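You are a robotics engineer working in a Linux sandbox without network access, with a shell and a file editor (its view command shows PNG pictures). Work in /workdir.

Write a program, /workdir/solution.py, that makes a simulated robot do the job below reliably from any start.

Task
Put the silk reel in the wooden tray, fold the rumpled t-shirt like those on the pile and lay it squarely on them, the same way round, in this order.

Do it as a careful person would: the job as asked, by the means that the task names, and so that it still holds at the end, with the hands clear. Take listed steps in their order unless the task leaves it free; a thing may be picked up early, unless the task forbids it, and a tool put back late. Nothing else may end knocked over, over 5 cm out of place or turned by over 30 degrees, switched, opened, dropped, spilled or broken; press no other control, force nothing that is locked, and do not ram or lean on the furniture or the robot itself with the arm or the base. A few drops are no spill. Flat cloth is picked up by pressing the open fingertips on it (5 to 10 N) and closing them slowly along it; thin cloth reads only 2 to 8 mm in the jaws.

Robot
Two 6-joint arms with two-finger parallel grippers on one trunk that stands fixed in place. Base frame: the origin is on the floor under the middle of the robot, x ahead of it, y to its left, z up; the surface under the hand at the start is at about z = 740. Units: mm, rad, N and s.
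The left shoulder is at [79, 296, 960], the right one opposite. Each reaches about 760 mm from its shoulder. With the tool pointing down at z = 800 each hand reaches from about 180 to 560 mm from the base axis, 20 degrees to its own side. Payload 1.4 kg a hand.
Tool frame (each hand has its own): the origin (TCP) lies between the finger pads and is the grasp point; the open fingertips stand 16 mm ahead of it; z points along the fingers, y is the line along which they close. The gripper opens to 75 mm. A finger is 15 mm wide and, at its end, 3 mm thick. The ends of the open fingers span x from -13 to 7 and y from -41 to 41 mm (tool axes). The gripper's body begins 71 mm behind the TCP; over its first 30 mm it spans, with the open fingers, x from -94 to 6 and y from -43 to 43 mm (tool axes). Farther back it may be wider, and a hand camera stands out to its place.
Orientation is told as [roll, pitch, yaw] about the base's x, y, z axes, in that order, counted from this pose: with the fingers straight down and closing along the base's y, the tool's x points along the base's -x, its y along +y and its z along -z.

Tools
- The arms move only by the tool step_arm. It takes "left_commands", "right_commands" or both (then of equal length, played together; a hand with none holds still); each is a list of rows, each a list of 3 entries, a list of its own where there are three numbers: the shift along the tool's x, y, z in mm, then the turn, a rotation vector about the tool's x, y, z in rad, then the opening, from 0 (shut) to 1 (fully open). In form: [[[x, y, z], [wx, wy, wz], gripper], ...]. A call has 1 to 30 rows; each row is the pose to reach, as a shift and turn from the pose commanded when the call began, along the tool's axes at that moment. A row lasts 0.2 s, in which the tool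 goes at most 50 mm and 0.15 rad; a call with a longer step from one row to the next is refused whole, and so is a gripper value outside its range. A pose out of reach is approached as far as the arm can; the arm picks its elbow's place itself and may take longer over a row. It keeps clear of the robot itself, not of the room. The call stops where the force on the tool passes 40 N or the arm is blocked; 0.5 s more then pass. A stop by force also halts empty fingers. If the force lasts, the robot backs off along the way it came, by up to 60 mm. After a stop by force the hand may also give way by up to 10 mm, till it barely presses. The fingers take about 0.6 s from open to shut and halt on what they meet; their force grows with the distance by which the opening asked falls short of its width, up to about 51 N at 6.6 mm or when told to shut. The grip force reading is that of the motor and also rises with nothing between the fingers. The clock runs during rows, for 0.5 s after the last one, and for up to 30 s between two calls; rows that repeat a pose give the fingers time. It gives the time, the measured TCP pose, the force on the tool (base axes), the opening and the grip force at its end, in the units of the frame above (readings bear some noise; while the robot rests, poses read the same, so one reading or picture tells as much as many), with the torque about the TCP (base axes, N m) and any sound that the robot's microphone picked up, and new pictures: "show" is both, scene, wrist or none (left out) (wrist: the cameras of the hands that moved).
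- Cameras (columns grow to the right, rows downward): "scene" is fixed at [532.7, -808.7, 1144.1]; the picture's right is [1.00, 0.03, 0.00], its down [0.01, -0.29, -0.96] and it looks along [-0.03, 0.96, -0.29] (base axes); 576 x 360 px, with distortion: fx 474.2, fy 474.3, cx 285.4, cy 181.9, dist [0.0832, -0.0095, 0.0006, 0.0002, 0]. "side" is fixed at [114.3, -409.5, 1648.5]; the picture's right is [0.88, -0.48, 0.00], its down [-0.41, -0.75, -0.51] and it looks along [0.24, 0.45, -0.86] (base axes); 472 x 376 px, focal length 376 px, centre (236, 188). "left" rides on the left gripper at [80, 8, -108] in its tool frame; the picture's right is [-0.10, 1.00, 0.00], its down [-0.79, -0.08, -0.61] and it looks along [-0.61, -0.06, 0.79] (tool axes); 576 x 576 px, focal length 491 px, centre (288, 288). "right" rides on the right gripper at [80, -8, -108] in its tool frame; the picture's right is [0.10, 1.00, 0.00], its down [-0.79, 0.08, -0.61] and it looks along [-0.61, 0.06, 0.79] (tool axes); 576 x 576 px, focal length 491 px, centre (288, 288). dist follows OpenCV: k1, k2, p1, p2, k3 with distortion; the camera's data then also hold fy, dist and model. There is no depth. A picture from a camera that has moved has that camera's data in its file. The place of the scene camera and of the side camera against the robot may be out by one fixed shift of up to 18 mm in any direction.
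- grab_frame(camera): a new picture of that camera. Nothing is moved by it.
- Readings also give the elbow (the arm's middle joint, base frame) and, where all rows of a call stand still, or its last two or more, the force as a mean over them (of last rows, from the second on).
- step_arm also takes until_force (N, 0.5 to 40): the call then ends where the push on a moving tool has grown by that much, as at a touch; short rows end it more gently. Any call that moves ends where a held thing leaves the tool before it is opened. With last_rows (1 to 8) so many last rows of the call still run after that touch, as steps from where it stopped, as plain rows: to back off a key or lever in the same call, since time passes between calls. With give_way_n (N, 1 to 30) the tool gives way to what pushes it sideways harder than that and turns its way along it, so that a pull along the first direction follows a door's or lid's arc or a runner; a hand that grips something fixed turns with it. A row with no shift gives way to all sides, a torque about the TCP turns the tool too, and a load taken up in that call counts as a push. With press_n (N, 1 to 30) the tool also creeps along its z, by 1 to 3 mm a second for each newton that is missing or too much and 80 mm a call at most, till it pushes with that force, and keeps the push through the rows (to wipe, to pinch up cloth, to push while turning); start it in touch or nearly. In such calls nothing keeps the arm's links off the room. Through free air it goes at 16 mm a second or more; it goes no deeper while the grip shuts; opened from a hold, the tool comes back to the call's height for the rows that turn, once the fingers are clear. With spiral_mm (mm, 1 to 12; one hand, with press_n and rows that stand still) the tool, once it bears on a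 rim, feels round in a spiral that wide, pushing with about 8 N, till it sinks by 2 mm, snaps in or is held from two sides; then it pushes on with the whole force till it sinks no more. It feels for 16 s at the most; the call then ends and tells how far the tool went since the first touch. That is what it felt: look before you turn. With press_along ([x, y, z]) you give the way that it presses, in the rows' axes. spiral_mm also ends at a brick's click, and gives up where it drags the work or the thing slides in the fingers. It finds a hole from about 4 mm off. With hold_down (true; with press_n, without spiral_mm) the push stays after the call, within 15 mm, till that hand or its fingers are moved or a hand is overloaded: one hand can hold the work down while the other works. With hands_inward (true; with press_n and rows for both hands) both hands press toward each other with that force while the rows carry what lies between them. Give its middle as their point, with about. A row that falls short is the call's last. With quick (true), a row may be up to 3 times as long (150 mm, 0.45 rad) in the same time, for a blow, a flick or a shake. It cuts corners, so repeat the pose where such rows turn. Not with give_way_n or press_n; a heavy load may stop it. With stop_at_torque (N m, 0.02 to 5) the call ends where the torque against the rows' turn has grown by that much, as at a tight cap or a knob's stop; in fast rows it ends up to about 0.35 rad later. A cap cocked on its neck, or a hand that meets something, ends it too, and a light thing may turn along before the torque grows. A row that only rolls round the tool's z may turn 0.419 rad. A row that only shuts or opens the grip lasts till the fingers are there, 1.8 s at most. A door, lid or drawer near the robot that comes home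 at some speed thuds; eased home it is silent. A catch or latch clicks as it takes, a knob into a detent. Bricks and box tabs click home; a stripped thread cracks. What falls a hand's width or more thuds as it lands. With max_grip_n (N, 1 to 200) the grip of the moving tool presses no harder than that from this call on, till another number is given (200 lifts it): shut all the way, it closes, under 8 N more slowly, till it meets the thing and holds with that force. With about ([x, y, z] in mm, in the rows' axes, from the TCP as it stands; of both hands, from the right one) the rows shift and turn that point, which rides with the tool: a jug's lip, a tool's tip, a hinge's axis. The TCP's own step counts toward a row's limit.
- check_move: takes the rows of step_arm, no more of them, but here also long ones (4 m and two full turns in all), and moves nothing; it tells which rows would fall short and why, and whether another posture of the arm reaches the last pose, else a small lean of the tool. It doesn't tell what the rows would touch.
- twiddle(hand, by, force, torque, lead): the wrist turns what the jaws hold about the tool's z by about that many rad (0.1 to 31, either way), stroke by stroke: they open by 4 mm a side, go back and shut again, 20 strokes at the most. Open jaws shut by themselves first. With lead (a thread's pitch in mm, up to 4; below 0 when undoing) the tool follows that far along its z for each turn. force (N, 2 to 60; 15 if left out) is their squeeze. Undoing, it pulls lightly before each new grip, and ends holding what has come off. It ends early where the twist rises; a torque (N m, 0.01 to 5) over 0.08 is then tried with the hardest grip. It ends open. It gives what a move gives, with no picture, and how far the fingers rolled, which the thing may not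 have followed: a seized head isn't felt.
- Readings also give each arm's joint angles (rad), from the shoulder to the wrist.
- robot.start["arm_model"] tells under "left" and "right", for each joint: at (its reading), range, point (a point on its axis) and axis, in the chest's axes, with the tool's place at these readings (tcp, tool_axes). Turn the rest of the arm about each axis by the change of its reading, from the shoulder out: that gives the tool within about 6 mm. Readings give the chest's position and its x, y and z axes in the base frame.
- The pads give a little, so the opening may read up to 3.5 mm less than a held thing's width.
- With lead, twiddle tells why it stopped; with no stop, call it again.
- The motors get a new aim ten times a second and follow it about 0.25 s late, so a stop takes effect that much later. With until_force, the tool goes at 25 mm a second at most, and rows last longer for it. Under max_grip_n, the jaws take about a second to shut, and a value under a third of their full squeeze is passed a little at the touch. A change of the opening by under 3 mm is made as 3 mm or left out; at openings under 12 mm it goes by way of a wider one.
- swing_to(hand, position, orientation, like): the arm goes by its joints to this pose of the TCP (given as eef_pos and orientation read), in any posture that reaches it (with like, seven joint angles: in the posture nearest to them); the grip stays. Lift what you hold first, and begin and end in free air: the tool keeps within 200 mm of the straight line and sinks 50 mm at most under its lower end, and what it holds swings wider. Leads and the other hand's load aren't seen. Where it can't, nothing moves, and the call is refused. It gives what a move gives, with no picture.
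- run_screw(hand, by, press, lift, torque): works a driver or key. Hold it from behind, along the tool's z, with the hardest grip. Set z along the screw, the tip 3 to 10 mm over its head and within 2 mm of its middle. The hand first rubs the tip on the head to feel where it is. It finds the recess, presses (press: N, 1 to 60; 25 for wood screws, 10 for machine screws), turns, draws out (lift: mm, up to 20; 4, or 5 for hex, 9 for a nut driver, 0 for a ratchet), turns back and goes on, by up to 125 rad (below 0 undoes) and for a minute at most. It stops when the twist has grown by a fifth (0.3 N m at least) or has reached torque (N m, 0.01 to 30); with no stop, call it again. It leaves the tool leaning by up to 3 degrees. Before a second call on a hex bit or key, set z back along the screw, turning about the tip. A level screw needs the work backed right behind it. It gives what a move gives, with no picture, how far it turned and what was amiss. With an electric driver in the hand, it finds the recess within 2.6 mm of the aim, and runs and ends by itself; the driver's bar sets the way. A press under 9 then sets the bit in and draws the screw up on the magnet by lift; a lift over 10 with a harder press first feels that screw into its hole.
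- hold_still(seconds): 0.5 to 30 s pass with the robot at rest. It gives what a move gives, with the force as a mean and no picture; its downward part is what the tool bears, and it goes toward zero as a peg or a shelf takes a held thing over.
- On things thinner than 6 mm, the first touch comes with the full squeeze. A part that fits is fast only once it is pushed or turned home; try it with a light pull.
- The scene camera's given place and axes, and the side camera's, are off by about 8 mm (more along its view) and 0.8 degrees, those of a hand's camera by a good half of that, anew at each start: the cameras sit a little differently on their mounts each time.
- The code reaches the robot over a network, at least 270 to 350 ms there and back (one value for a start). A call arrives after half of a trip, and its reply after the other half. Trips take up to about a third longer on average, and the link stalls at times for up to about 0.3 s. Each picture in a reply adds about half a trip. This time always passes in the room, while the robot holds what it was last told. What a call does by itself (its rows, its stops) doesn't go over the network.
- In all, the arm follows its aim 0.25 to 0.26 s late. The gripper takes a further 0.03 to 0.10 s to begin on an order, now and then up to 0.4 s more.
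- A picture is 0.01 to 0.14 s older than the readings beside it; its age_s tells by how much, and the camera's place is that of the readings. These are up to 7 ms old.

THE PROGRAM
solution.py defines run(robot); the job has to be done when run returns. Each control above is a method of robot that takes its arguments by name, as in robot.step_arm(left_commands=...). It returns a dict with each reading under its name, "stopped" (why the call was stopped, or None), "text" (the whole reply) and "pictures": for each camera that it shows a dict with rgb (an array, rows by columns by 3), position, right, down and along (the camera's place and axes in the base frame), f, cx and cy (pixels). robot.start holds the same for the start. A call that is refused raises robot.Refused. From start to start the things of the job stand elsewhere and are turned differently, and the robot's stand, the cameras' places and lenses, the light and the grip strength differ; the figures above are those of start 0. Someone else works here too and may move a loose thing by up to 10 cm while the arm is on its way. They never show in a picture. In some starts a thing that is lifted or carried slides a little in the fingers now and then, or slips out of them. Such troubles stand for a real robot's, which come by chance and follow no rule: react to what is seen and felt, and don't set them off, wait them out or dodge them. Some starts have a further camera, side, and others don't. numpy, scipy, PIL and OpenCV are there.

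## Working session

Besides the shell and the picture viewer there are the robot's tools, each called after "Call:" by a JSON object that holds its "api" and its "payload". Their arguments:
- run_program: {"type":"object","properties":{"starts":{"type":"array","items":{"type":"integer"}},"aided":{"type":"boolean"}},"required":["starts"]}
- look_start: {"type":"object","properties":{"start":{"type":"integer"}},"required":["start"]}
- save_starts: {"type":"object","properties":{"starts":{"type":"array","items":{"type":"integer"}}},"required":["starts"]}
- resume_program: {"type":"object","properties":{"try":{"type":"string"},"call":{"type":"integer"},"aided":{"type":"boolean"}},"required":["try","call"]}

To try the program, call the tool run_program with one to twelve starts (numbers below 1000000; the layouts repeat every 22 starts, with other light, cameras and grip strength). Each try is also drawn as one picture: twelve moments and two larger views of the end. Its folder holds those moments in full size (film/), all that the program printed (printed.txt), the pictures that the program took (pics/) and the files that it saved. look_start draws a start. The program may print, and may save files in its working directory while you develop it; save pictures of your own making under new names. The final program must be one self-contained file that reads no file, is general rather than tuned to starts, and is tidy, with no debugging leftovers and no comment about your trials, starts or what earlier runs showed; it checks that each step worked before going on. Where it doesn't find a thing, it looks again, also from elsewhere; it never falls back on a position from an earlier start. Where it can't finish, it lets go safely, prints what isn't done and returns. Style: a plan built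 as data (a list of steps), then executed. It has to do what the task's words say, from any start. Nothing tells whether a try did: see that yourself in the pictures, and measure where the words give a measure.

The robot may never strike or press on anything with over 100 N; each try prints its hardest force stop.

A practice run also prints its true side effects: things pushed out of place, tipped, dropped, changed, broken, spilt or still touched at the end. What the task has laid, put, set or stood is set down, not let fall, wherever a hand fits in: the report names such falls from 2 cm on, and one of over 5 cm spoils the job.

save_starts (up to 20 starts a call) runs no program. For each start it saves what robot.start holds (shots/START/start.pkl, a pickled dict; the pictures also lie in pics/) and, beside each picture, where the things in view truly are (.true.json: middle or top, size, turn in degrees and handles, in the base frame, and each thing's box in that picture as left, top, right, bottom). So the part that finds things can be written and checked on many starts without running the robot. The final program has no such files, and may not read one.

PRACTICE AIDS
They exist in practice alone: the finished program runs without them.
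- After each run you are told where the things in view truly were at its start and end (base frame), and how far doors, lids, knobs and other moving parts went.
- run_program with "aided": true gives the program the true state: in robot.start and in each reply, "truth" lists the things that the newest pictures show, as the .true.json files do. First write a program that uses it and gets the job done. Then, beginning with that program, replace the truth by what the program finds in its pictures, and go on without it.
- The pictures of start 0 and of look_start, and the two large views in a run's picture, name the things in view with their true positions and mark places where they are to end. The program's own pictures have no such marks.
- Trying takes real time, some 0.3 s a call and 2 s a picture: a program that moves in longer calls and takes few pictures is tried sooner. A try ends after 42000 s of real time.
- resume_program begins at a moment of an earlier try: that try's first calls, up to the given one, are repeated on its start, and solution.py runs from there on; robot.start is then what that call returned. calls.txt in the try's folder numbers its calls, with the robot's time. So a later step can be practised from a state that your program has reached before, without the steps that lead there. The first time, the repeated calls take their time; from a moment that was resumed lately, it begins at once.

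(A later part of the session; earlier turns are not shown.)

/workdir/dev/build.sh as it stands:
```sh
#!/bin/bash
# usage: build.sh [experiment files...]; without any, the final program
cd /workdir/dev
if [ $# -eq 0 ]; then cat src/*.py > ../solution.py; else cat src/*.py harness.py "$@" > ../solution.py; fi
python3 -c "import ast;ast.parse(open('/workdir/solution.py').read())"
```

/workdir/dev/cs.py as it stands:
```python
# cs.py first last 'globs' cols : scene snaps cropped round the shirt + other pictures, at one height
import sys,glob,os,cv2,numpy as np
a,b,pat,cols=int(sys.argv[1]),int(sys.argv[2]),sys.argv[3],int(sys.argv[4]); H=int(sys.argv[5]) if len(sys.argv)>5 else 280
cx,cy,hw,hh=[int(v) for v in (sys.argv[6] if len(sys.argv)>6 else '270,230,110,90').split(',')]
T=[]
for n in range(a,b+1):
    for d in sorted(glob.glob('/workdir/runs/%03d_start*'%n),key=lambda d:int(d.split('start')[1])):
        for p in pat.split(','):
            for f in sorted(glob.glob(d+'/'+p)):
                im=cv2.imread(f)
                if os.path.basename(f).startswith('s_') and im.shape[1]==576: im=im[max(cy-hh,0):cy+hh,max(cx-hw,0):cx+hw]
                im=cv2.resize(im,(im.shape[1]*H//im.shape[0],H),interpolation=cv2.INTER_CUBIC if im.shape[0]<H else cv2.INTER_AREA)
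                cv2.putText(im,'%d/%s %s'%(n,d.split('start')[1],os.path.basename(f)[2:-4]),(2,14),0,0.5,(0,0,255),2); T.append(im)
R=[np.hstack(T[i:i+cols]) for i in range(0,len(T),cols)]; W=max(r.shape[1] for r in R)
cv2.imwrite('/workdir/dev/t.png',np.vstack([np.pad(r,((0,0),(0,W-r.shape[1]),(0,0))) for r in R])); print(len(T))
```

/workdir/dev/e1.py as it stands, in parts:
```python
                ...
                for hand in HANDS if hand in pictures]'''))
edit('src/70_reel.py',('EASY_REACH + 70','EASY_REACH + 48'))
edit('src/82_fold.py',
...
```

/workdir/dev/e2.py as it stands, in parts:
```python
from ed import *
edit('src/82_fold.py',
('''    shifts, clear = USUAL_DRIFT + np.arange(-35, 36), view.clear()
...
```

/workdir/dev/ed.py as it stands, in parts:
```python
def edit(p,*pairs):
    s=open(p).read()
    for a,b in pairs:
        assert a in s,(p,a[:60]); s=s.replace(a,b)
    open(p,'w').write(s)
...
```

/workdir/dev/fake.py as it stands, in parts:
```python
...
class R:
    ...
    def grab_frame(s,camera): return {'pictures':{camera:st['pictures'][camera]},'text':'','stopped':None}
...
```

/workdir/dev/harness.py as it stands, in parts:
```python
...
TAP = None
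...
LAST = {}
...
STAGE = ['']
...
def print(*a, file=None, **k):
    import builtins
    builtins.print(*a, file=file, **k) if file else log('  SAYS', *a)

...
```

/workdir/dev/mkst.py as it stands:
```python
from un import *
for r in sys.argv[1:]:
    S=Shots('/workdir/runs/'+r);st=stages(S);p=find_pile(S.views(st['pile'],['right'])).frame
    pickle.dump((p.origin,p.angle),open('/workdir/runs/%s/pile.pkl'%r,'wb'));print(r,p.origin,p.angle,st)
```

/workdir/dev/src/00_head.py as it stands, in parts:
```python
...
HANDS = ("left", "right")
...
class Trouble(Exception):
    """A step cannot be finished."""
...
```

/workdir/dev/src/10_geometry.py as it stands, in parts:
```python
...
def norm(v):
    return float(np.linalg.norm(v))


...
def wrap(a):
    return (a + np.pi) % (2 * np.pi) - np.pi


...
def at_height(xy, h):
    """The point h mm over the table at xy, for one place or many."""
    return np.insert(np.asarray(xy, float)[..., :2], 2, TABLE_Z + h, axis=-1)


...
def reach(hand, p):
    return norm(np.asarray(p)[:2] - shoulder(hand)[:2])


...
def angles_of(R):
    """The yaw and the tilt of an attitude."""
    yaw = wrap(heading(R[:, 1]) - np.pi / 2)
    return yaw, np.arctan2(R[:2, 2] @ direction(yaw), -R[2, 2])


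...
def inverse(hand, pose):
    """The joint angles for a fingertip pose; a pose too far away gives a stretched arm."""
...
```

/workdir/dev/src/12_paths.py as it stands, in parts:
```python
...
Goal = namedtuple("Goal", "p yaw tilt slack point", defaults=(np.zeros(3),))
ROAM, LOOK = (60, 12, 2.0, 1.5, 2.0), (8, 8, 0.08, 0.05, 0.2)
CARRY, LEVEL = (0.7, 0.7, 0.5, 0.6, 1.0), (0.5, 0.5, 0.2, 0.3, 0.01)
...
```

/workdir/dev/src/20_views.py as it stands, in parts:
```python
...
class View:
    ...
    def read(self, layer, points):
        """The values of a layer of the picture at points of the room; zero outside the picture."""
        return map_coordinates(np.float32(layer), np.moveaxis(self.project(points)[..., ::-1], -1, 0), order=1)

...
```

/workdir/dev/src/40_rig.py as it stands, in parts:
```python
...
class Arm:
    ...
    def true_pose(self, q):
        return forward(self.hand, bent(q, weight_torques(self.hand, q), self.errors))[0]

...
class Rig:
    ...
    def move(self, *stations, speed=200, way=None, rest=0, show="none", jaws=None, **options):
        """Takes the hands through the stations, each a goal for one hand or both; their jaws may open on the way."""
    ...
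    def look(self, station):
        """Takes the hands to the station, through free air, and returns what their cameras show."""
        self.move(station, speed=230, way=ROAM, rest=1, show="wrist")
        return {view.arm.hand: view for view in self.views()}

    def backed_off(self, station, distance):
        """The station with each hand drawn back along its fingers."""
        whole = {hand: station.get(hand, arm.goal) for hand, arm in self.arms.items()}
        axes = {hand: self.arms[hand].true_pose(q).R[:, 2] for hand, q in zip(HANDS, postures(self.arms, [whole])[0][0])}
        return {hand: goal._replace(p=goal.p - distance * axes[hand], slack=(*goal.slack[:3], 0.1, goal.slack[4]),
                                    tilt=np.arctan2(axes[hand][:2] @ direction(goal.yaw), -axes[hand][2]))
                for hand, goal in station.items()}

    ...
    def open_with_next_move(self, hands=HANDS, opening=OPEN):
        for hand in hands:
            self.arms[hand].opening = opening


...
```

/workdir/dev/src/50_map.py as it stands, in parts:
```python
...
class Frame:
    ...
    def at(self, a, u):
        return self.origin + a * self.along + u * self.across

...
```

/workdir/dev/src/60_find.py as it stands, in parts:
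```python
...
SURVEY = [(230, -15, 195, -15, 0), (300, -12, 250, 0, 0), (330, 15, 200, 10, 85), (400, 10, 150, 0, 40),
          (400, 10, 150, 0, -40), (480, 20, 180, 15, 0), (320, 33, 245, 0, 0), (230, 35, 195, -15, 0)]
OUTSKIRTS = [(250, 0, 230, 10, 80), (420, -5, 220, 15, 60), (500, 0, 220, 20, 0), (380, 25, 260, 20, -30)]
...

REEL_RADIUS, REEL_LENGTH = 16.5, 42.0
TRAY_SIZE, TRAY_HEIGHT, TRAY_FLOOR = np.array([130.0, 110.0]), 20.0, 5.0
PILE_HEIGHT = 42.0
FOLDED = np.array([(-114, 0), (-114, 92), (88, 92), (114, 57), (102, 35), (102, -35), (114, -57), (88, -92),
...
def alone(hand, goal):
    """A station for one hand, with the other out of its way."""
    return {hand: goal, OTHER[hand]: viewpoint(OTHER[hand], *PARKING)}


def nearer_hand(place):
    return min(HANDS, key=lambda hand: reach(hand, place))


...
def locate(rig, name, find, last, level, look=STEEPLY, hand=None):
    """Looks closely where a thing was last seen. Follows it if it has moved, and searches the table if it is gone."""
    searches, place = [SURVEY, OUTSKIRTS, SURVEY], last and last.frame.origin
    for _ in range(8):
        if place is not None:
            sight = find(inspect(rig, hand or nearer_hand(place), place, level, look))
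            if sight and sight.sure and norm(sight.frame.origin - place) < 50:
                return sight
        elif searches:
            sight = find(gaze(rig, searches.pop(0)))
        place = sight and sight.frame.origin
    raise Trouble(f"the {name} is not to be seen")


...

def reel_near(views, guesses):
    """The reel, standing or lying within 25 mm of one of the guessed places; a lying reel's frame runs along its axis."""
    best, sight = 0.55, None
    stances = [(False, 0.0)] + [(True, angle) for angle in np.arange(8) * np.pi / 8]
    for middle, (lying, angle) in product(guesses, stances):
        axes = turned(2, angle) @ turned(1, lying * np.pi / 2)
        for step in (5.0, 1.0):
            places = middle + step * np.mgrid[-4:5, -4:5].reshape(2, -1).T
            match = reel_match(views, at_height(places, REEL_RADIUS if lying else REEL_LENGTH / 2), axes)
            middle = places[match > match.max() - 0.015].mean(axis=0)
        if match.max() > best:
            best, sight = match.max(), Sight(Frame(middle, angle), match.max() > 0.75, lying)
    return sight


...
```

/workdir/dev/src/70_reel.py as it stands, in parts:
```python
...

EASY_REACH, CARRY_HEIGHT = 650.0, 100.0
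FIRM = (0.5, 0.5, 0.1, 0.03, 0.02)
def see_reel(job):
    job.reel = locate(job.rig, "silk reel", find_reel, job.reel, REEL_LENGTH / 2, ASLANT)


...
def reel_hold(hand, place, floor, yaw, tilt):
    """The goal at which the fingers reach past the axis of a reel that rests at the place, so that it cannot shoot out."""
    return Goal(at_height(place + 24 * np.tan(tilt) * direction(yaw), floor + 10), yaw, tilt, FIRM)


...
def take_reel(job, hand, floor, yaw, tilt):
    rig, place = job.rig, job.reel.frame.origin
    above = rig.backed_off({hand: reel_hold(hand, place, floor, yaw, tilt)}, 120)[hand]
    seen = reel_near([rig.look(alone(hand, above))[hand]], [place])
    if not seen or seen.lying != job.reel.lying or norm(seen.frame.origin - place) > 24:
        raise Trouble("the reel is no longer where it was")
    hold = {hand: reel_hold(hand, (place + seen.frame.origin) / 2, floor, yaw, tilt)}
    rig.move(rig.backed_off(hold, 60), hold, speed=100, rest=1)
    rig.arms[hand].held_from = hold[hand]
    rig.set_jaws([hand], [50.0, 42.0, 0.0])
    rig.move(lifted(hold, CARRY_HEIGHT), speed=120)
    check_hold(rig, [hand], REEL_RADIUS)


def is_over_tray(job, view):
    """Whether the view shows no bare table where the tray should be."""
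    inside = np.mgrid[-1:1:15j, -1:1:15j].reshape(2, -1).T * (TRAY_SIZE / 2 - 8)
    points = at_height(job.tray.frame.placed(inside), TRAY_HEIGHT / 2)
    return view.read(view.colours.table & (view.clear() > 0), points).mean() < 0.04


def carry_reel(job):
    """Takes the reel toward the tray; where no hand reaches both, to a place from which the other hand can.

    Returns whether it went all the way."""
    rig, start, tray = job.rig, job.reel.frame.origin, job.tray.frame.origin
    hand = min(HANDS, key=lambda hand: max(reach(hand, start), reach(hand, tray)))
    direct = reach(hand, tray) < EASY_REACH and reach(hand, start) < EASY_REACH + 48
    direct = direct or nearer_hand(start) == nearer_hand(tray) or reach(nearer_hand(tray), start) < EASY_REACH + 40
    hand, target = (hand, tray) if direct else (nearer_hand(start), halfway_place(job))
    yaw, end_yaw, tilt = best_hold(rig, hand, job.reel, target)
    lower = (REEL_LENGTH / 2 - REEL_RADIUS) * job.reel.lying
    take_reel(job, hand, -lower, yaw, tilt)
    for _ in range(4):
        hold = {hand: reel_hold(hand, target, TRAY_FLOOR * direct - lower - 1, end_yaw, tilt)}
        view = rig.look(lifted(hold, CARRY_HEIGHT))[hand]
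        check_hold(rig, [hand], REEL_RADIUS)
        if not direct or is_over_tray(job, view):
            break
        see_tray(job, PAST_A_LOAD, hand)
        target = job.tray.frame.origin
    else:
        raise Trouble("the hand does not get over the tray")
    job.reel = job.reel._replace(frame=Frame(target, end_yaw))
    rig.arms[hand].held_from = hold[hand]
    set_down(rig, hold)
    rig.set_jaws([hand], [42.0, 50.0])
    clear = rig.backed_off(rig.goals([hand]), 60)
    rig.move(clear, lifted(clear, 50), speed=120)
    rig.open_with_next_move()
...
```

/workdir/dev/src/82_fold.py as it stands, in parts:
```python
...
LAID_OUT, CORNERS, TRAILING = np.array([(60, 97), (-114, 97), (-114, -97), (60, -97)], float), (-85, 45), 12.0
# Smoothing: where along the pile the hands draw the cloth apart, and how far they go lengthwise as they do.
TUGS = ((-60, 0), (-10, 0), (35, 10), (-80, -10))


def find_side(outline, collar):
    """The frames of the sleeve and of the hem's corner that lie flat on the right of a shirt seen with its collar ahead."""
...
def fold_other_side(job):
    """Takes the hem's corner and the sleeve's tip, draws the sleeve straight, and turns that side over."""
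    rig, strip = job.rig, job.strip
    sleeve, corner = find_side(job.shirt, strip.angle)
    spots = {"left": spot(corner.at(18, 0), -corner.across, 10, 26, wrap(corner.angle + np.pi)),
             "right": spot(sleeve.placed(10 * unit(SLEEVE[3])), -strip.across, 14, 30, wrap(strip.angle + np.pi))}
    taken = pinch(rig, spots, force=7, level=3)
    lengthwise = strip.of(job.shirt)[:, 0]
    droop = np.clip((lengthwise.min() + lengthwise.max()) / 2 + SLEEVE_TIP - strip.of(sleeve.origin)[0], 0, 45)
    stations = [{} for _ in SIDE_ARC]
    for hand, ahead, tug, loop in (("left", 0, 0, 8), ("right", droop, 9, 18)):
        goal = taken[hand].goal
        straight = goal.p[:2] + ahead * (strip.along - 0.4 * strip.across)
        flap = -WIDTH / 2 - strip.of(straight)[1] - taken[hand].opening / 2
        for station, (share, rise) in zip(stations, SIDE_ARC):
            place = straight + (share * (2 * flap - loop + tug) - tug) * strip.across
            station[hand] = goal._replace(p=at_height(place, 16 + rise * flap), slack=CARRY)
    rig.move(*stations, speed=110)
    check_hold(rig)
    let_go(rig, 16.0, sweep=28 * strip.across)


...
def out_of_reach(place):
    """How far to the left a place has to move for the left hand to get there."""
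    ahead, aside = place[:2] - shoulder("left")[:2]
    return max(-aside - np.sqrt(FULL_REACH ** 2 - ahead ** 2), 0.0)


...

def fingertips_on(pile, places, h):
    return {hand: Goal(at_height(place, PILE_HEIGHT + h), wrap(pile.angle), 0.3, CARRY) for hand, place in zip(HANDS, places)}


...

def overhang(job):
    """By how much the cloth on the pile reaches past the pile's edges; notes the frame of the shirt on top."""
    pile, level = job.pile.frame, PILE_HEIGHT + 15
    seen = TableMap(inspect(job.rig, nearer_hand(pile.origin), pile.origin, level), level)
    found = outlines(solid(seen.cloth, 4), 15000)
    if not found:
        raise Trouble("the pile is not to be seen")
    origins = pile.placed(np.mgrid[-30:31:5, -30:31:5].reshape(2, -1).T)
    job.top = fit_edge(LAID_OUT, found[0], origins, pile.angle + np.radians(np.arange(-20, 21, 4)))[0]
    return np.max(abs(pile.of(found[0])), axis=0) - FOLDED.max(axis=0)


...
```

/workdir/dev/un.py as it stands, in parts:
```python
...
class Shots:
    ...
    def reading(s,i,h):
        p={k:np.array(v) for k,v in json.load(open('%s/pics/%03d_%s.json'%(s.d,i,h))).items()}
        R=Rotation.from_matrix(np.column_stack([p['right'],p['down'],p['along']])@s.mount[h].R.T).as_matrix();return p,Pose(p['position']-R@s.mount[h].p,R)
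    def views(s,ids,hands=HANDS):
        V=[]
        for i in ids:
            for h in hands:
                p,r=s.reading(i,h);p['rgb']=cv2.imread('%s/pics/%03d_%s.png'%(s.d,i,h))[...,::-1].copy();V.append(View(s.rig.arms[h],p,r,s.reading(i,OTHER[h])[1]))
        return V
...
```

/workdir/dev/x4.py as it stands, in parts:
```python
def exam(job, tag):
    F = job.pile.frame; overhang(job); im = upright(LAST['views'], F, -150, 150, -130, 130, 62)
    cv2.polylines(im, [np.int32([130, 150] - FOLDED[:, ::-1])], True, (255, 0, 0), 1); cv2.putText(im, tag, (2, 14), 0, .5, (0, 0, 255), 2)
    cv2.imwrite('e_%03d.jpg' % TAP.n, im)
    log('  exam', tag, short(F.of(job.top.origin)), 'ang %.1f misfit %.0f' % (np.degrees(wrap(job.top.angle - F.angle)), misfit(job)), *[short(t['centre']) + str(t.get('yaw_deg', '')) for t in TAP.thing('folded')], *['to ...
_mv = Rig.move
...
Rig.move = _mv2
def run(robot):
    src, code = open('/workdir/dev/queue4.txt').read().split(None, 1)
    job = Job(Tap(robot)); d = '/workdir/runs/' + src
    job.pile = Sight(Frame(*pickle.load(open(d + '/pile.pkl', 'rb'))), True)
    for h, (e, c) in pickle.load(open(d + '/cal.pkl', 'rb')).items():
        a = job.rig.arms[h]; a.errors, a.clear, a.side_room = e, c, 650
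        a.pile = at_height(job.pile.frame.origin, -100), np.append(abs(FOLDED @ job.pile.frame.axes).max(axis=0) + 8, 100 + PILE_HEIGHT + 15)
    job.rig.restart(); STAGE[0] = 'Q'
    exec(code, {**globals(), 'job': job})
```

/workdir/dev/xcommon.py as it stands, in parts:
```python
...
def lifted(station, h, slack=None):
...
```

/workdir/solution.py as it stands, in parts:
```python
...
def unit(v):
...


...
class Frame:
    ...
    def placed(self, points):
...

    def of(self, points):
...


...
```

View /workdir/dev/w.png

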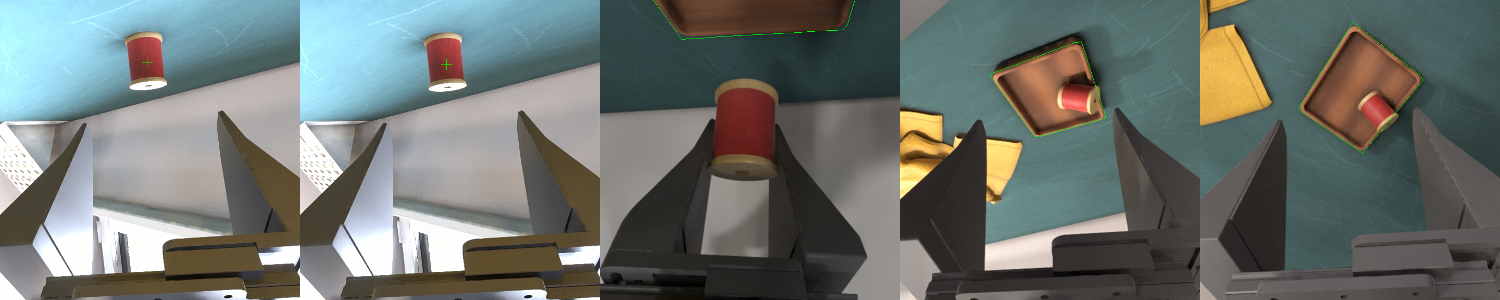

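```bash
cd /workdir/dev; sed -n 27,52p ../runs/120_start1043/calls.txt | tr '\n' ';'; echo; cat > r43.py <<'EOF'
from un import *
T=[]
for d in sorted(glob.glob('/workdir/runs/106_start*')+glob.glob('/workdir/runs/117_start*')+glob.glob('/workdir/runs/120_start*')):
    S=Shots(d);out=[]
    C=[l.split()[-1] for l in open(d+'/calls.txt') if l[0].isdigit()]
    for i in S.ids[13:22]:
        for h in HANDS:
            r=S.reading(i,h)[1]
            if 835<r.p[2]<880:
                t=S.rig.arms[h].true_pose(inverse(h,r));out.append('%d%s r%.0f t%.2f'%(i,h[0],reach(h,t.p),angles_of(t.R)[1]))
    print(d[-4:],'swings',[i+1 for i,c in enumerate(C[:90]) if c=='swing_to'][2:],*out[:4],sep=' | ')
EOF
python3 r43.py; ls ../runs/120_start1043/film
```

```text
27 43.6 s check_move;28 45.5 s step_arm;29 46.2 s check_move;30 48.5 s step_arm;31 50.9 s step_arm;32 51.2 s check_move;33 53.0 s step_arm;34 53.5 s check_move;35 58.1 s step_arm;36 58.8 s check_move;37 60.6 s step_arm;38 60.9 s check_move;39 63.2 s step_arm;40 64.2 s swing_to;41 65.3 s swing_to;42 65.6 s check_move;43 67.7 s step_arm;44 68.7 s swing_to;45 69.7 s swing_to;46 71.2 s step_arm;47 71.5 s check_move;48 73.4 s step_arm;49 73.8 s check_move;50 77.7 s step_arm;51 78.3 s check_move;52 80.7 s step_arm;
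1000 | swings | [] | 34l r550 t0.60 | 43l r347 t0.60
1002 | swings | [] | 34r r500 t0.33 | 42r r374 t0.29 | 58l r519 t0.61 | 67l r353 t0.60
1004 | swings | [] | 35l r623 t0.95 | 44l r379 t0.75
1006 | swings | [40, 41, 44, 45] | 35r r456 t0.44 | 44r r605 t0.51 | 67l r328 t0.30 | 76l r286 t0.30
1009 | swings | [] | 34r r461 t0.42 | 43r r558 t0.45 | 59l r559 t0.74 | 68l r436 t0.74
1011 | swings | [] | 35r r502 t0.33 | 44r r539 t0.31 | 60l r360 t0.31 | 69l r388 t0.30
1012 | swings | [60, 61, 64, 65] | 34r r553 t0.65 | 42r r613 t0.74 | 58l r544 t0.55 | 67l r260 t0.61
1015 | swings | [60, 61, 64, 65] | 34r r483 t0.32 | 42r r369 t0.31 | 58l r541 t0.60 | 67l r222 t0.60
1016 | swings | [] | 34r r441 t0.52 | 43r r641 t0.66 | 59l r563 t0.65 | 68l r376 t0.74
1018 | swings | [] | 34l r599 t0.78 | 43l r346 t0.75
1020 | swings | [] | 34r r434 t0.44 | 43r r606 t0.52 | 59l r548 t0.73 | 68l r393 t0.75
1025 | swings | [] | 35r r458 t0.56 | 43r r613 t0.62
1026 | swings | [] | 35l r621 t0.93 | 44l r376 t0.74
1027 | swings | [40, 41] | 35r r424 t0.51 | 43r r629 t0.66
1028 | swings | [] | 35r r458 t0.43 | 44r r601 t0.49 | 60l r334 t0.30 | 69l r291 t0.30
1029 | swings | [] | 35r r492 t0.32 | 44r r361 t0.29 | 69l r323 t0.75
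1030 | swings | [] | 35r r467 t0.42 | 44r r598 t0.50 | 60l r325 t0.30 | 69l r303 t0.30
1031 | swings | [] | 35r r463 t0.42 | 44r r559 t0.45 | 60l r560 t0.74 | 69l r434 t0.74
1032 | swings | [40, 41, 44, 45] | 35r r462 t0.43 | 44r r592 t0.51
1033 | swings | [] | 35r r499 t0.33 | 59r r466 t0.31 | 68r r530 t0.29
1034 | swings | [60, 61, 64, 65] | 35r r555 t0.65 | 44r r611 t0.74 | 59l r539 t0.55 | 68l r266 t0.60
1035 | swings | [] | 35l r612 t0.86 | 44l r305 t0.75
1036 | swings | [] | 34r r401 t0.43 | 42r r557 t0.46 | 58l r530 t0.60 | 67l r399 t0.60
1037 | swings | [] | 35r r483 t0.32 | 43r r364 t0.30 | 59l r546 t0.60 | 68l r221 t0.60
1038 | swings | [40, 41] | 35r r452 t0.44 | 44r r605 t0.52 | 64l r559 t0.72 | 73l r379 t0.76
1039 | swings | [] | 35r r500 t0.44 | 44r r394 t0.45 | 60l r498 t0.43 | 69l r348 t0.46
1040 | swings | [] | 35l r600 t0.78 | 44l r347 t0.75
1041 | swings | [60, 61, 64, 65] | 35r r446 t0.32 | 44r r457 t0.29 | 68l r240 t0.75
1042 | swings | [] | 35r r436 t0.44 | 44r r613 t0.54 | 60l r555 t0.55 | 69l r381 t0.60
1043 | swings | [40, 41, 44, 45] | 35r r459 t0.50 | 44r r658 t0.73
1044 | swings | [] | 35l r541 t0.74 | 43l r352 t0.75
1045 | swings | [] | 35l r588 t0.66 | 44l r380 t0.75
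1046 | swings | [] | 35l r618 t0.93 | 51l r617 t0.93
1047 | swings | [] | 35r r457 t0.56 | 44r r611 t0.63
1049 | swings | [40, 41, 44, 45] | 35r r429 t0.51 | 44r r624 t0.66
1055 | swings | [] | 35r r505 t0.34 | 43r r532 t0.30 | 59l r365 t0.30 | 68l r392 t0.30
00_0s.png
01_17s.png
02_43s.png
03_59s.png
04_84s.png
05_106s.png
06_144s.png
07_171s.png
08_217s.png
09_260s.png
10_327s.png
11_370s.png
```

```bash
cd /workdir/dev; cp -r src old/src12; cat > /tmp/e.py <<'EOF'
from ed import edit
edit('src/60_find.py',
('''def reel_near(views, guesses):''','''def reel_near(views, guesses, stances=STANCES):'''),
('''    stances = [(False, 0.0)] + [(True, angle) for angle in np.arange(8) * np.pi / 8]
''',''),
('''REEL_RADIUS, REEL_LENGTH = 16.5, 42.0
''','''REEL_RADIUS, REEL_LENGTH = 16.5, 42.0
STANCES = [(False, 0.0)] + [(True, angle) for angle in np.arange(8) * np.pi / 8]      # whether it lies, and which way
'''),
('''    """Looks closely where a thing was last seen. Follows it if it has moved, and searches the table if it is gone."""
    searches, place = [SURVEY, OUTSKIRTS, SURVEY], last and last.frame.origin
''','''    """Looks closely where a thing was last seen. Follows it if it has moved; searches the table if it is gone or in doubt."""
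    searches, place, doubts = [SURVEY, OUTSKIRTS, SURVEY], last and last.frame.origin, 0
'''),
('''            if sight and sight.sure and norm(sight.frame.origin - place) < 50:
                return sight
''','''            if sight and norm(sight.frame.origin - place) < 50:
                if sight.sure or doubts == 2:
                    return sight
                doubts += 1
                sight = sight if doubts < 2 else None
'''))
edit('src/70_reel.py',
('''EASY_REACH, CARRY_HEIGHT = 650.0, 100.0''','''REACH_TO_TAKE, REACH_TO_SET, CARRY_HEIGHT = 695.0, 630.0, 100.0'''),
('''    above = rig.backed_off({hand: reel_hold(hand, place, floor, yaw, tilt)}, 120)[hand]
    seen = reel_near([rig.look(alone(hand, above))[hand]], [place])
    if not seen or seen.lying != job.reel.lying or norm(seen.frame.origin - place) > 24:
        raise Trouble("the reel is no longer where it was")
''','''    above = alone(hand, rig.backed_off({hand: reel_hold(hand, place, floor, yaw, tilt)}, 120)[hand])
    seen = reel_near([rig.look(above)[hand]], [place], [(job.reel.lying, job.reel.frame.angle)])
    if not seen or not seen.sure or norm(seen.frame.origin - place) > 24:
        see_reel(job)
        seen = job.reel
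        if norm(seen.frame.origin - place) > 10:
            raise Trouble("the reel is no longer where it was")
        rig.move(above, way=ROAM)
'''),
('''    direct = reach(hand, tray) < EASY_REACH and reach(hand, start) < EASY_REACH + 48
    direct = direct or nearer_hand(start) == nearer_hand(tray) or reach(nearer_hand(tray), start) < EASY_REACH + 40
''','''    direct = reach(hand, tray) < REACH_TO_SET and reach(hand, start) < REACH_TO_TAKE
    direct = direct or nearer_hand(start) == nearer_hand(tray) or reach(nearer_hand(tray), start) < REACH_TO_TAKE
'''),
('''    take_reel(job, hand, -lower, yaw, tilt)
    for _ in range(4):''','''    take_reel(job, hand, -lower, yaw, tilt)
    settled = not direct
    for _ in range(4):'''),
('''        if not direct or is_over_tray(job, view):''','''        if settled or is_over_tray(job, view):'''),
('''        target = job.tray.frame.origin
    else:''','''        settled, target = norm(job.tray.frame.origin - target) < 8, job.tray.frame.origin
    else:'''))
EOF
PYTHONPATH=. python3 /tmp/e.py; python3 mkst.py 120_start1055 120_start1047; tail -3 ../runs/120_start1055/calls.txt
python3 - <<'EOF'
s=open('/workdir/dev/x4.py').read()
s=s.replace('''def run(robot):''','''def solo(job, strokes, h=9):
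    rig, pile = job.rig, job.pile.frame
    g = lambda a, u: {'right': Goal(at_height(pile.at(a, u), PILE_HEIGHT + h), wrap(pile.angle), 0.3, CARRY)}
    rig.open_with_next_move(['right'], 14.0)
    rig.move(lifted(g(*strokes[0][:2]), 70), way=ROAM)
    for s in strokes:
        start, end = g(*s[:2]), g(*s[2:])
        rig.move(lifted(start, 40), start, speed=80); rig.move(end, speed=25, rest=1); rig.move(lifted(end, 45))
    rig.open_with_next_move()
def run(robot):''').replace("    cv2.imwrite('e_%03d.jpg' % TAP.n, im)\n","""    p = TAP.grab_frame(camera='scene')['pictures']['scene']; d = at_height(F.origin, 55) - p['position']
    u, v = (int(c + p['f'] * (d @ p[k]) / (d @ p['along'])) for c, k in ((p['cx'], 'right'), (p['cy'], 'down')))
    cv2.imwrite('e_%03d.jpg' % TAP.n, im); cv2.imwrite('v_%03d.jpg' % TAP.n, LAST['views'][0].rgb[..., ::-1])
""")
s=s.replace("""    p = TAP.grab_frame(camera='scene')['pictures']['scene']; d = at_height(F.origin, 55) - p['position']
    u, v = (int(c + p['f'] * (d @ p[k]) / (d @ p['along'])) for c, k in ((p['cx'], 'right'), (p['cy'], 'down')))
""","")
open('/workdir/dev/x4.py','w').write(s)
EOF
cat > queue4.txt <<'EOF'
120_start1055
STAGE[0]='E'; exam(job,'E'); solo(job,[(-10,-56,-10,-78),(35,-56,45,-78)]); exam(job,'right')
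solo(job,[(-10,56,-10,78),(35,56,45,78)]); exam(job,'left')
solo(job,[(-55,-54,-58,-80),(-10,-54,-10,-80)],6); exam(job,'right2')
EOF
./build.sh; for s in 9 12; do (timeout 550 python3 fake.py $s | tail -3) & done; wait; ./build.sh x4.py; timeout 300 python3 fake.py 21 | tail; cat /tmp/dry_start21/log.txt | grep -v '^#' | tail -2 | cut -c1-100
```

```text
120_start1055 [ 377.06 -479.15] 6.286307978784328 {'low': [95, 126, 151, 165, 186], 'c': [178, 180], 'pile': [182, 184], 'pinch': 186, 'd': [218, 221], 'e': [238, 240]}
120_start1047 [ 382.14 -465.72] 0.05660337206433402 {'low': [74, 106, 132, 146, 169], 'c': [160, 163], 'pile': [165, 167], 'pinch': 169, 'd': [199, 202], 'e': [219, 221]}
201 374.0 s step_arm
202 374.7 s check_move
203 376.9 s step_arm
  overhang [7,19]
  exam right2 [1,19] ang -7.6 misfit 37 [388,-467,771] [399,-474,750] top 12 neck [665,-54,742] own 
Traceback (most recent call last):
  File "/workdir/dev/fake.py", line 60, in <module>
    g['run'](R())
    ~~~~~~~~^^^^^
  File "solution.py", line 1663, in run
    if not carry_out(job, step, just_seen):
           ~~~~~~~~~^^^^^^^^^^^^^^^^^^^^^^
  File "solution.py", line 1650, in carry_out
    step.deed(job)
    ~~~~~~~~~^^^^^
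  File "solution.py", line 1126, in put_reel_in_tray
    if not within_tray(job) and not carry_reel(job):
                                    ~~~~~~~~~~^^^^^
  File "/workdir/dev/fake.py", line 55, in carry
    R.thick=30;r=_carry(job);R.thick=7.2;where['reel']=job.reel.frame.origin;return r
                 ~~~~~~^^^^^
  File "solution.py", line 1103, in carry_reel
    take_reel(job, hand, -lower, yaw, tilt)
    ~~~~~~~~~^^^^^^^^^^^^^^^^^^^^^^^^^^^^^^
  File "solution.py", line 1070, in take_reel
    seen = reel_near([rig.look(above)[hand]], [place], [(job.reel.lying, job.reel.frame.angle)])
TypeError: <lambda>() takes 2 positional arguments but 3 were given
Traceback (most recent call last):
  File "/workdir/dev/fake.py", line 60, in <module>
    g['run'](R())
    ~~~~~~~~^^^^^
  File "solution.py", line 1663, in run
    if not carry_out(job, step, just_seen):
           ~~~~~~~~~^^^^^^^^^^^^^^^^^^^^^^
  File "solution.py", line 1650, in carry_out
    step.deed(job)
    ~~~~~~~~~^^^^^
  File "solution.py", line 1126, in put_reel_in_tray
    if not within_tray(job) and not carry_reel(job):
                                    ~~~~~~~~~~^^^^^
  File "/workdir/dev/fake.py", line 55, in carry
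    R.thick=30;r=_carry(job);R.thick=7.2;where['reel']=job.reel.frame.origin;return r
                 ~~~~~~^^^^^
  File "solution.py", line 1103, in carry_reel
    take_reel(job, hand, -lower, yaw, tilt)
    ~~~~~~~~~^^^^^^^^^^^^^^^^^^^^^^^^^^^^^^
  File "solution.py", line 1070, in take_reel
    seen = reel_near([rig.look(above)[hand]], [place], [(job.reel.lying, job.reel.frame.angle)])
TypeError: <lambda>() takes 2 positional arguments but 3 were given
```

```bash
cd /workdir/dev; sed -n 44,60p fake.py | cut -c1-240
```

```text
    if level in SH: job.shirt=g['outlines'](g['painted'](frame.placed(np.array(SH[level]))))[0]
g['see_shirt']=see;g['edge_shift']=lambda *a:0.0
T={t['name'].split()[0]:t for t in st['truth'] if 'centre' in t}
import json;T=json.load(open('/workdir/dev/layouts.json'))[str(s%22)];where={'reel':np.array(T['silk']['centre'][:2])}
def fake(f,place):
    real=g[f]
    def h(views): real(views);return g['Sight'](g['Frame'](place(),0.),True)
    g[f]=h
fake('find_reel',lambda:where['reel']);fake('find_tray',lambda:T['wooden']['centre']);fake('find_pile',lambda:T['folded']['centre'])
_carry=g['carry_reel'];g['reel_near']=lambda v,p:g['Sight'](g['Frame'](p[0],0.),True) if len(p) else None
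def carry(job):
    R.thick=30;r=_carry(job);R.thick=7.2;where['reel']=job.reel.frame.origin;return r
def _old(job):
    R.thick=30;_carry(job);R.thick=7.2;where['reel']=job.reel.frame.origin
g['carry_reel']=carry;R.thick=7.2;g['is_over_tray']=lambda *a:True
_oh=g['overhang'];g['overhang']=lambda job:_oh(job)*0
g['run'](R())
```

```bash
cd /workdir/dev; sed -i "s/lambda v,p:g\['Sight'\](g\['Frame'\](p\[0\],0.),True) if len(p)/lambda v,p,*a:g['Sight'](g['Frame'](p[0],0.),s!=12) if len(p)/; s/g\['is_over_tray'\]=lambda \*a:True/g['is_over_tray']=lambda *a:s!=12/; s/return g\['Sight'\](g\['Frame'\](place(),0.),True)/return g['Sight'](g['Frame'](place(),0.),s!=9)/" fake.py; ./build.sh; for s in 9 12; do (timeout 550 python3 fake.py $s 2>&1| tail -3) & done; wait
cat > r46.py <<'EOF'
from un import *
for run,i,g,st in (('120_start1046',35,(572.3,-171.4),(False,0.)),('117_start1033',84,(393,101),(True,np.pi/4)),('117_start1033',125,(393,101),(True,np.pi/4))):
    s=reel_near(Shots('/workdir/runs/'+run).views([i],['left']),[np.array(g,float)],[st]);print(run,s.frame.origin,s.sure,norm(s.frame.origin-g))
EOF
python3 r46.py; ./build.sh x4.py; cat queue4.txt
```

```text
Not done: lay the t-shirt face down with one side folded in; fold in its other side; fold it in half; lay it on the pile; square it up and smooth it
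The reel is in the tray, and the t-shirt lies folded on the pile.
120_start1046 [ 564.47 -165.23] True 9.96939761915874
117_start1033 [398.67  99.67] True 5.821416398857678
117_start1033 [399.   99.5] True 6.18465843842649
120_start1055
STAGE[0]='E'; exam(job,'E'); solo(job,[(-10,-56,-10,-78),(35,-56,45,-78)]); exam(job,'right')
solo(job,[(-10,56,-10,78),(35,56,45,78)]); exam(job,'left')
solo(job,[(-55,-54,-58,-80),(-10,-54,-10,-80)],6); exam(job,'right2')
```

```bash
cd /workdir/dev; sed -n 1,43p fake.py | grep -n "see\|pictures" | cut -c1-220; cat old/src12/*.py > ../solution.py; sed 's/s!=9/True/; s/s!=12/True/g' fake.py > /tmp/fake2.py; for s in 9 12; do (echo $s $(PYTHONPATH=. timeout 550 python3 /tmp/fake2.py $s 2>&1| tail -1 | cut -c1-60)) & done; wait; ./build.sh x4.py; tail -3 ../solution.py
```

```text
1:# dry run: ideal robot, pictures replayed; only to catch coding errors
13:        r=dict(s.r);r['pictures']={}
24:                    p=st['pictures'][h];A0=Rot.from_euler('xyz',st[h+'_orientation']).as_matrix()@D;A=Rot.from_euler('xyz',r[h+'_orientation']).as_matrix()@D;T=A@A0.T
28:                    P=q['position']+dd*((742-q['position'][2])/np.minimum(dd[...,2:],-1));c=st['pictures']['side'];a,b=project(c,P)
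29:                    q['rgb']=cv2.remap(c['rgb'],a.astype('f4'),b.astype('f4'),1);r['pictures'][h]=q
32:    def swing_to(s,**k): return dict(s.r,pictures={})
33:    def grab_frame(s,camera): return {'pictures':{camera:st['pictures'][camera]},'text':'','stopped':None}
34:    def hold_still(s,seconds): return dict(s.r,pictures={})
41:_see=g['see_shirt']
42:def see(job,frame,targets,level):
43:    _see(job,frame,targets,level)
12 ModuleNotFoundError: No module named 'cv2'
9 ModuleNotFoundError: No module named 'cv2'
        a.pile = at_height(job.pile.frame.origin, -100), np.append(abs(FOLDED @ job.pile.frame.axes).max(axis=0) + 8, 100 + PILE_HEIGHT + 15)
    job.rig.restart(); STAGE[0] = 'Q'
    exec(code, {**globals(), 'job': job})
```

```bash
cd /workdir/dev; cat old/src12/*.py > ../solution.py; cp /tmp/fake2.py fake2.py; for s in 9 12; do (echo $s $(timeout 550 python3 fake2.py $s 2>&1| tail -1 | cut -c1-60)) & done; wait; ./build.sh x4.py; tail -1 ../solution.py
```

```text
12 Not done: lay the t-shirt face down with one side folded in;
9 The reel is in the tray, and the t-shirt lies folded on the
    exec(code, {**globals(), 'job': job})
```

Call:
{"api": "resume_program", "payload": {"try": "120_start1055", "call": 203, "aided": true}}

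```text
start 1055: the program ran to its end; ended at 459 s after 60 calls; force stops 0; side effects: none; picture: runs/121_start1055/film.png
truly, at the start (base frame, mm): silk reel middle [589.0, -356.0, 761.0], turned 42.0 degrees; wooden tray top [424.0, 320.0, 744.0], turned -117.0 degrees; rumpled t-shirt middle [491.0, -80.0, 748.0], its own corners (two of the hem, then the upper outer ends) [[390.0, 54.0, 742.0], [310.0, -188.0, 742.0], [581.0, -306.0, 743.0], [508.0, 126.0, 741.0]], the middle of its top edge [665.0, -54.0, 742.0], 67% lying open; folded yellow t-shirt middle [388.0, -467.0, 771.0], turned -89.0 degrees; folded yellow t-shirt middle [399.0, -474.0, 750.0], turned -91.0 degrees; neck disc middle [369.0, -755.0, 744.0], turned -90.0 degrees; wooden tray middle [424.0, 320.0, 750.0], turned -117.0 degrees
truly, at the end (base frame, mm): silk reel middle [426.0, 322.0, 766.0], turned 128.0 degrees; wooden tray top [424.0, 320.0, 744.0], turned -117.0 degrees; rumpled t-shirt middle [377.0, -455.0, 793.0], its own corners (two of the hem, then the upper outer ends) [[473.0, -436.0, 793.0], [472.0, -471.0, 797.0], [400.0, -420.0, 805.0], [391.0, -473.0, 786.0]], the middle of its top edge [482.0, -444.0, 796.0], 27% lying open; folded yellow t-shirt middle [388.0, -467.0, 771.0], turned -89.0 degrees; folded yellow t-shirt middle [399.0, -474.0, 750.0], turned -91.0 degrees; wooden tray middle [424.0, 320.0, 750.0], turned -117.0 degrees; neck disc middle [369.0, -755.0, 744.0], turned -90.0 degrees
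```

```bash
cd /workdir/dev; grep -v '^#' ../runs/121_*/log.txt | cut -c1-260; python3 cs.py 121 121 '[ev]_*.jpg' 4 300; ./build.sh
```

```text
  overhang [-1,17]
  exam E [5,8] ang -2.7 misfit 16 [388,-467,771] [399,-474,750] top 39 neck [478,-453,799] own [[473,-441,793],[470,-473,797],[398,-425,813],[392,-473,786]]
  overhang [-3,17]
  exam right [6,7] ang -1.9 misfit 14 [388,-467,771] [399,-474,750] top 39 neck [479,-453,798] own [[474,-442,794],[472,-476,798],[399,-426,813],[391,-473,786]]
  overhang [-5,21]
  exam left [7,12] ang -0.4 misfit 15 [388,-467,771] [399,-474,750] top 30 neck [482,-442,795] own [[472,-435,791],[472,-470,796],[400,-418,805],[391,-473,787]]
  overhang [-3,19]
  exam right2 [5,10] ang -0.6 misfit 13 [388,-467,771] [399,-474,750] top 30 neck [482,-444,796] own [[473,-436,793],[472,-471,797],[400,-420,805],[391,-473,786]]
8
```

View /workdir/dev/t.png

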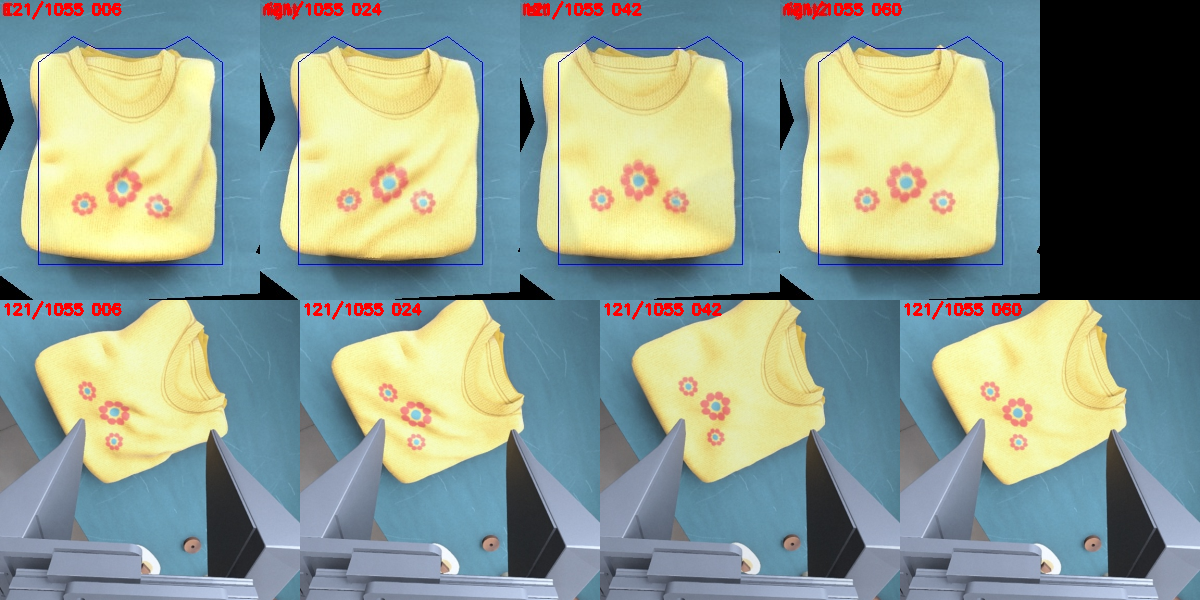

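```bash
cd /workdir/dev; cat > e9.py <<'EOF'
s=open('src/82_fold.py').read()
i,j=s.index('def fingertips_on('),s.index('def overhang(job):')
s=s[:i]+'''def fingertips_on(pile, places, h, hands=HANDS):
    return {hand: Goal(at_height(place, PILE_HEIGHT + h), wrap(pile.angle), 0.3, CARRY) for hand, place in zip(hands, places)}


def tug(rig, start, end):
    rig.move(lifted(start, 40), start, speed=80)
    rig.move(end, speed=25, rest=1)
    rig.move(lifted(end, 45))


def misfit(job):
    """How far the worst corner of the shirt lies from that of the pile."""
    return np.linalg.norm(job.top.placed(LAID_OUT) - job.pile.frame.placed(LAID_OUT), axis=1).max()


def slide_corners(job):
    """Presses on the two opposite corners that have to go outward, and slides them to their places."""
    rig, pile = job.rig, job.pile.frame
    left_ahead = wrap(job.top.angle - pile.angle) > 0 and out_of_reach(pile.at(CORNERS[1], 64)) == 0
    places = np.column_stack([CORNERS[::-1] if left_ahead else CORNERS, (64, -64)])
    starts = pile.placed(np.clip(pile.of(job.top.placed(places)), (-95, -74), (70, 74)))
    ends = [end + TRAILING * unit(end - start) for start, end in zip(starts, pile.placed(job.top.of(starts)))]
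    rig.open_with_next_move(HANDS, 14.0)
    rig.move(fingertips_on(pile, starts, 80), way=ROAM)
    tug(rig, fingertips_on(pile, starts, 2), fingertips_on(pile, ends, 2))
    rig.move(fingertips_on(pile, ends, 80))
    rig.open_with_next_move()


def smooth_out(job):
    """Presses the cloth near both side edges and draws it apart; what the left hand cannot reach, the right does alone."""
    rig, pile = job.rig, job.pile.frame

    def both(a, u):
        return fingertips_on(pile, (pile.at(a, u), pile.at(a, -u)), 9)

    def right(a, u, h):
        return fingertips_on(pile, [pile.at(a, u)], h, ["right"])

    in_reach = [(a, ahead) for a, ahead in TUGS if out_of_reach(pile.at(a, 58)) < 3]
    rig.open_with_next_move(HANDS, 14.0)
    rig.move(lifted(both(TUGS[0][0], 76), 70), way=ROAM)
    for a, ahead in in_reach:
        tug(rig, both(a, 58), both(a + ahead, 76))
    if len(in_reach) < len(TUGS):
        rig.move(alone("right", right(0, 0, 80)["right"]), way=ROAM)
        for start, end, h in RIGHT_HAND_TUGS:
            tug(rig, right(*start, h), right(*end, h))
    rig.open_with_next_move()


'''+s[j:]
s=s.replace('''TUGS = ((-60, 0), (-10, 0), (35, 10), (-80, -10))
''','''TUGS = ((-60, 0), (-10, 0), (35, 10), (-80, -10))
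RIGHT_HAND_TUGS = (((-10, 56), (-10, 76), 9), ((35, 56), (45, 76), 9),        # from, to, height over the pile
                   ((35, -56), (45, -78), 8), ((-55, -54), (-58, -80), 6), ((-10, -54), (-10, -80), 6))
''')
s=s.replace('for hand, ahead, tug, loop in (("left", 0, 0, 8)','for hand, ahead, pull, loop in (("left", 0, 0, 8)').replace('(share * (2 * flap - loop + tug) - tug)','(share * (2 * flap - loop + pull) - pull)')
open('src/82_fold.py','w').write(s)
EOF
python3 e9.py; ./build.sh; grep -n "\btug\b" src/*.py | cut -c1-150; for s in 0 21; do (echo $s $(timeout 550 python3 fake.py $s 2>&1| tail -4)) & done; wait; awk 'length>130' ../solution.py; tail -2 ../solution.py
```

```text
src/82_fold.py:278:def tug(rig, start, end):
src/82_fold.py:298:    tug(rig, fingertips_on(pile, starts, 2), fingertips_on(pile, ends, 2))
src/82_fold.py:317:        tug(rig, both(a, 58), both(a + ahead, 76))
src/82_fold.py:321:            tug(rig, right(*start, h), right(*end, h))
0 The reel is in the tray, and the t-shirt lies folded on the pile.
21 Did not manage to square it up and smooth it. Did not manage to square it up and smooth it. Not done: square it up and smooth it
        just_seen = step.done
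    print("The reel is in the tray, and the t-shirt lies folded on the pile.")
```

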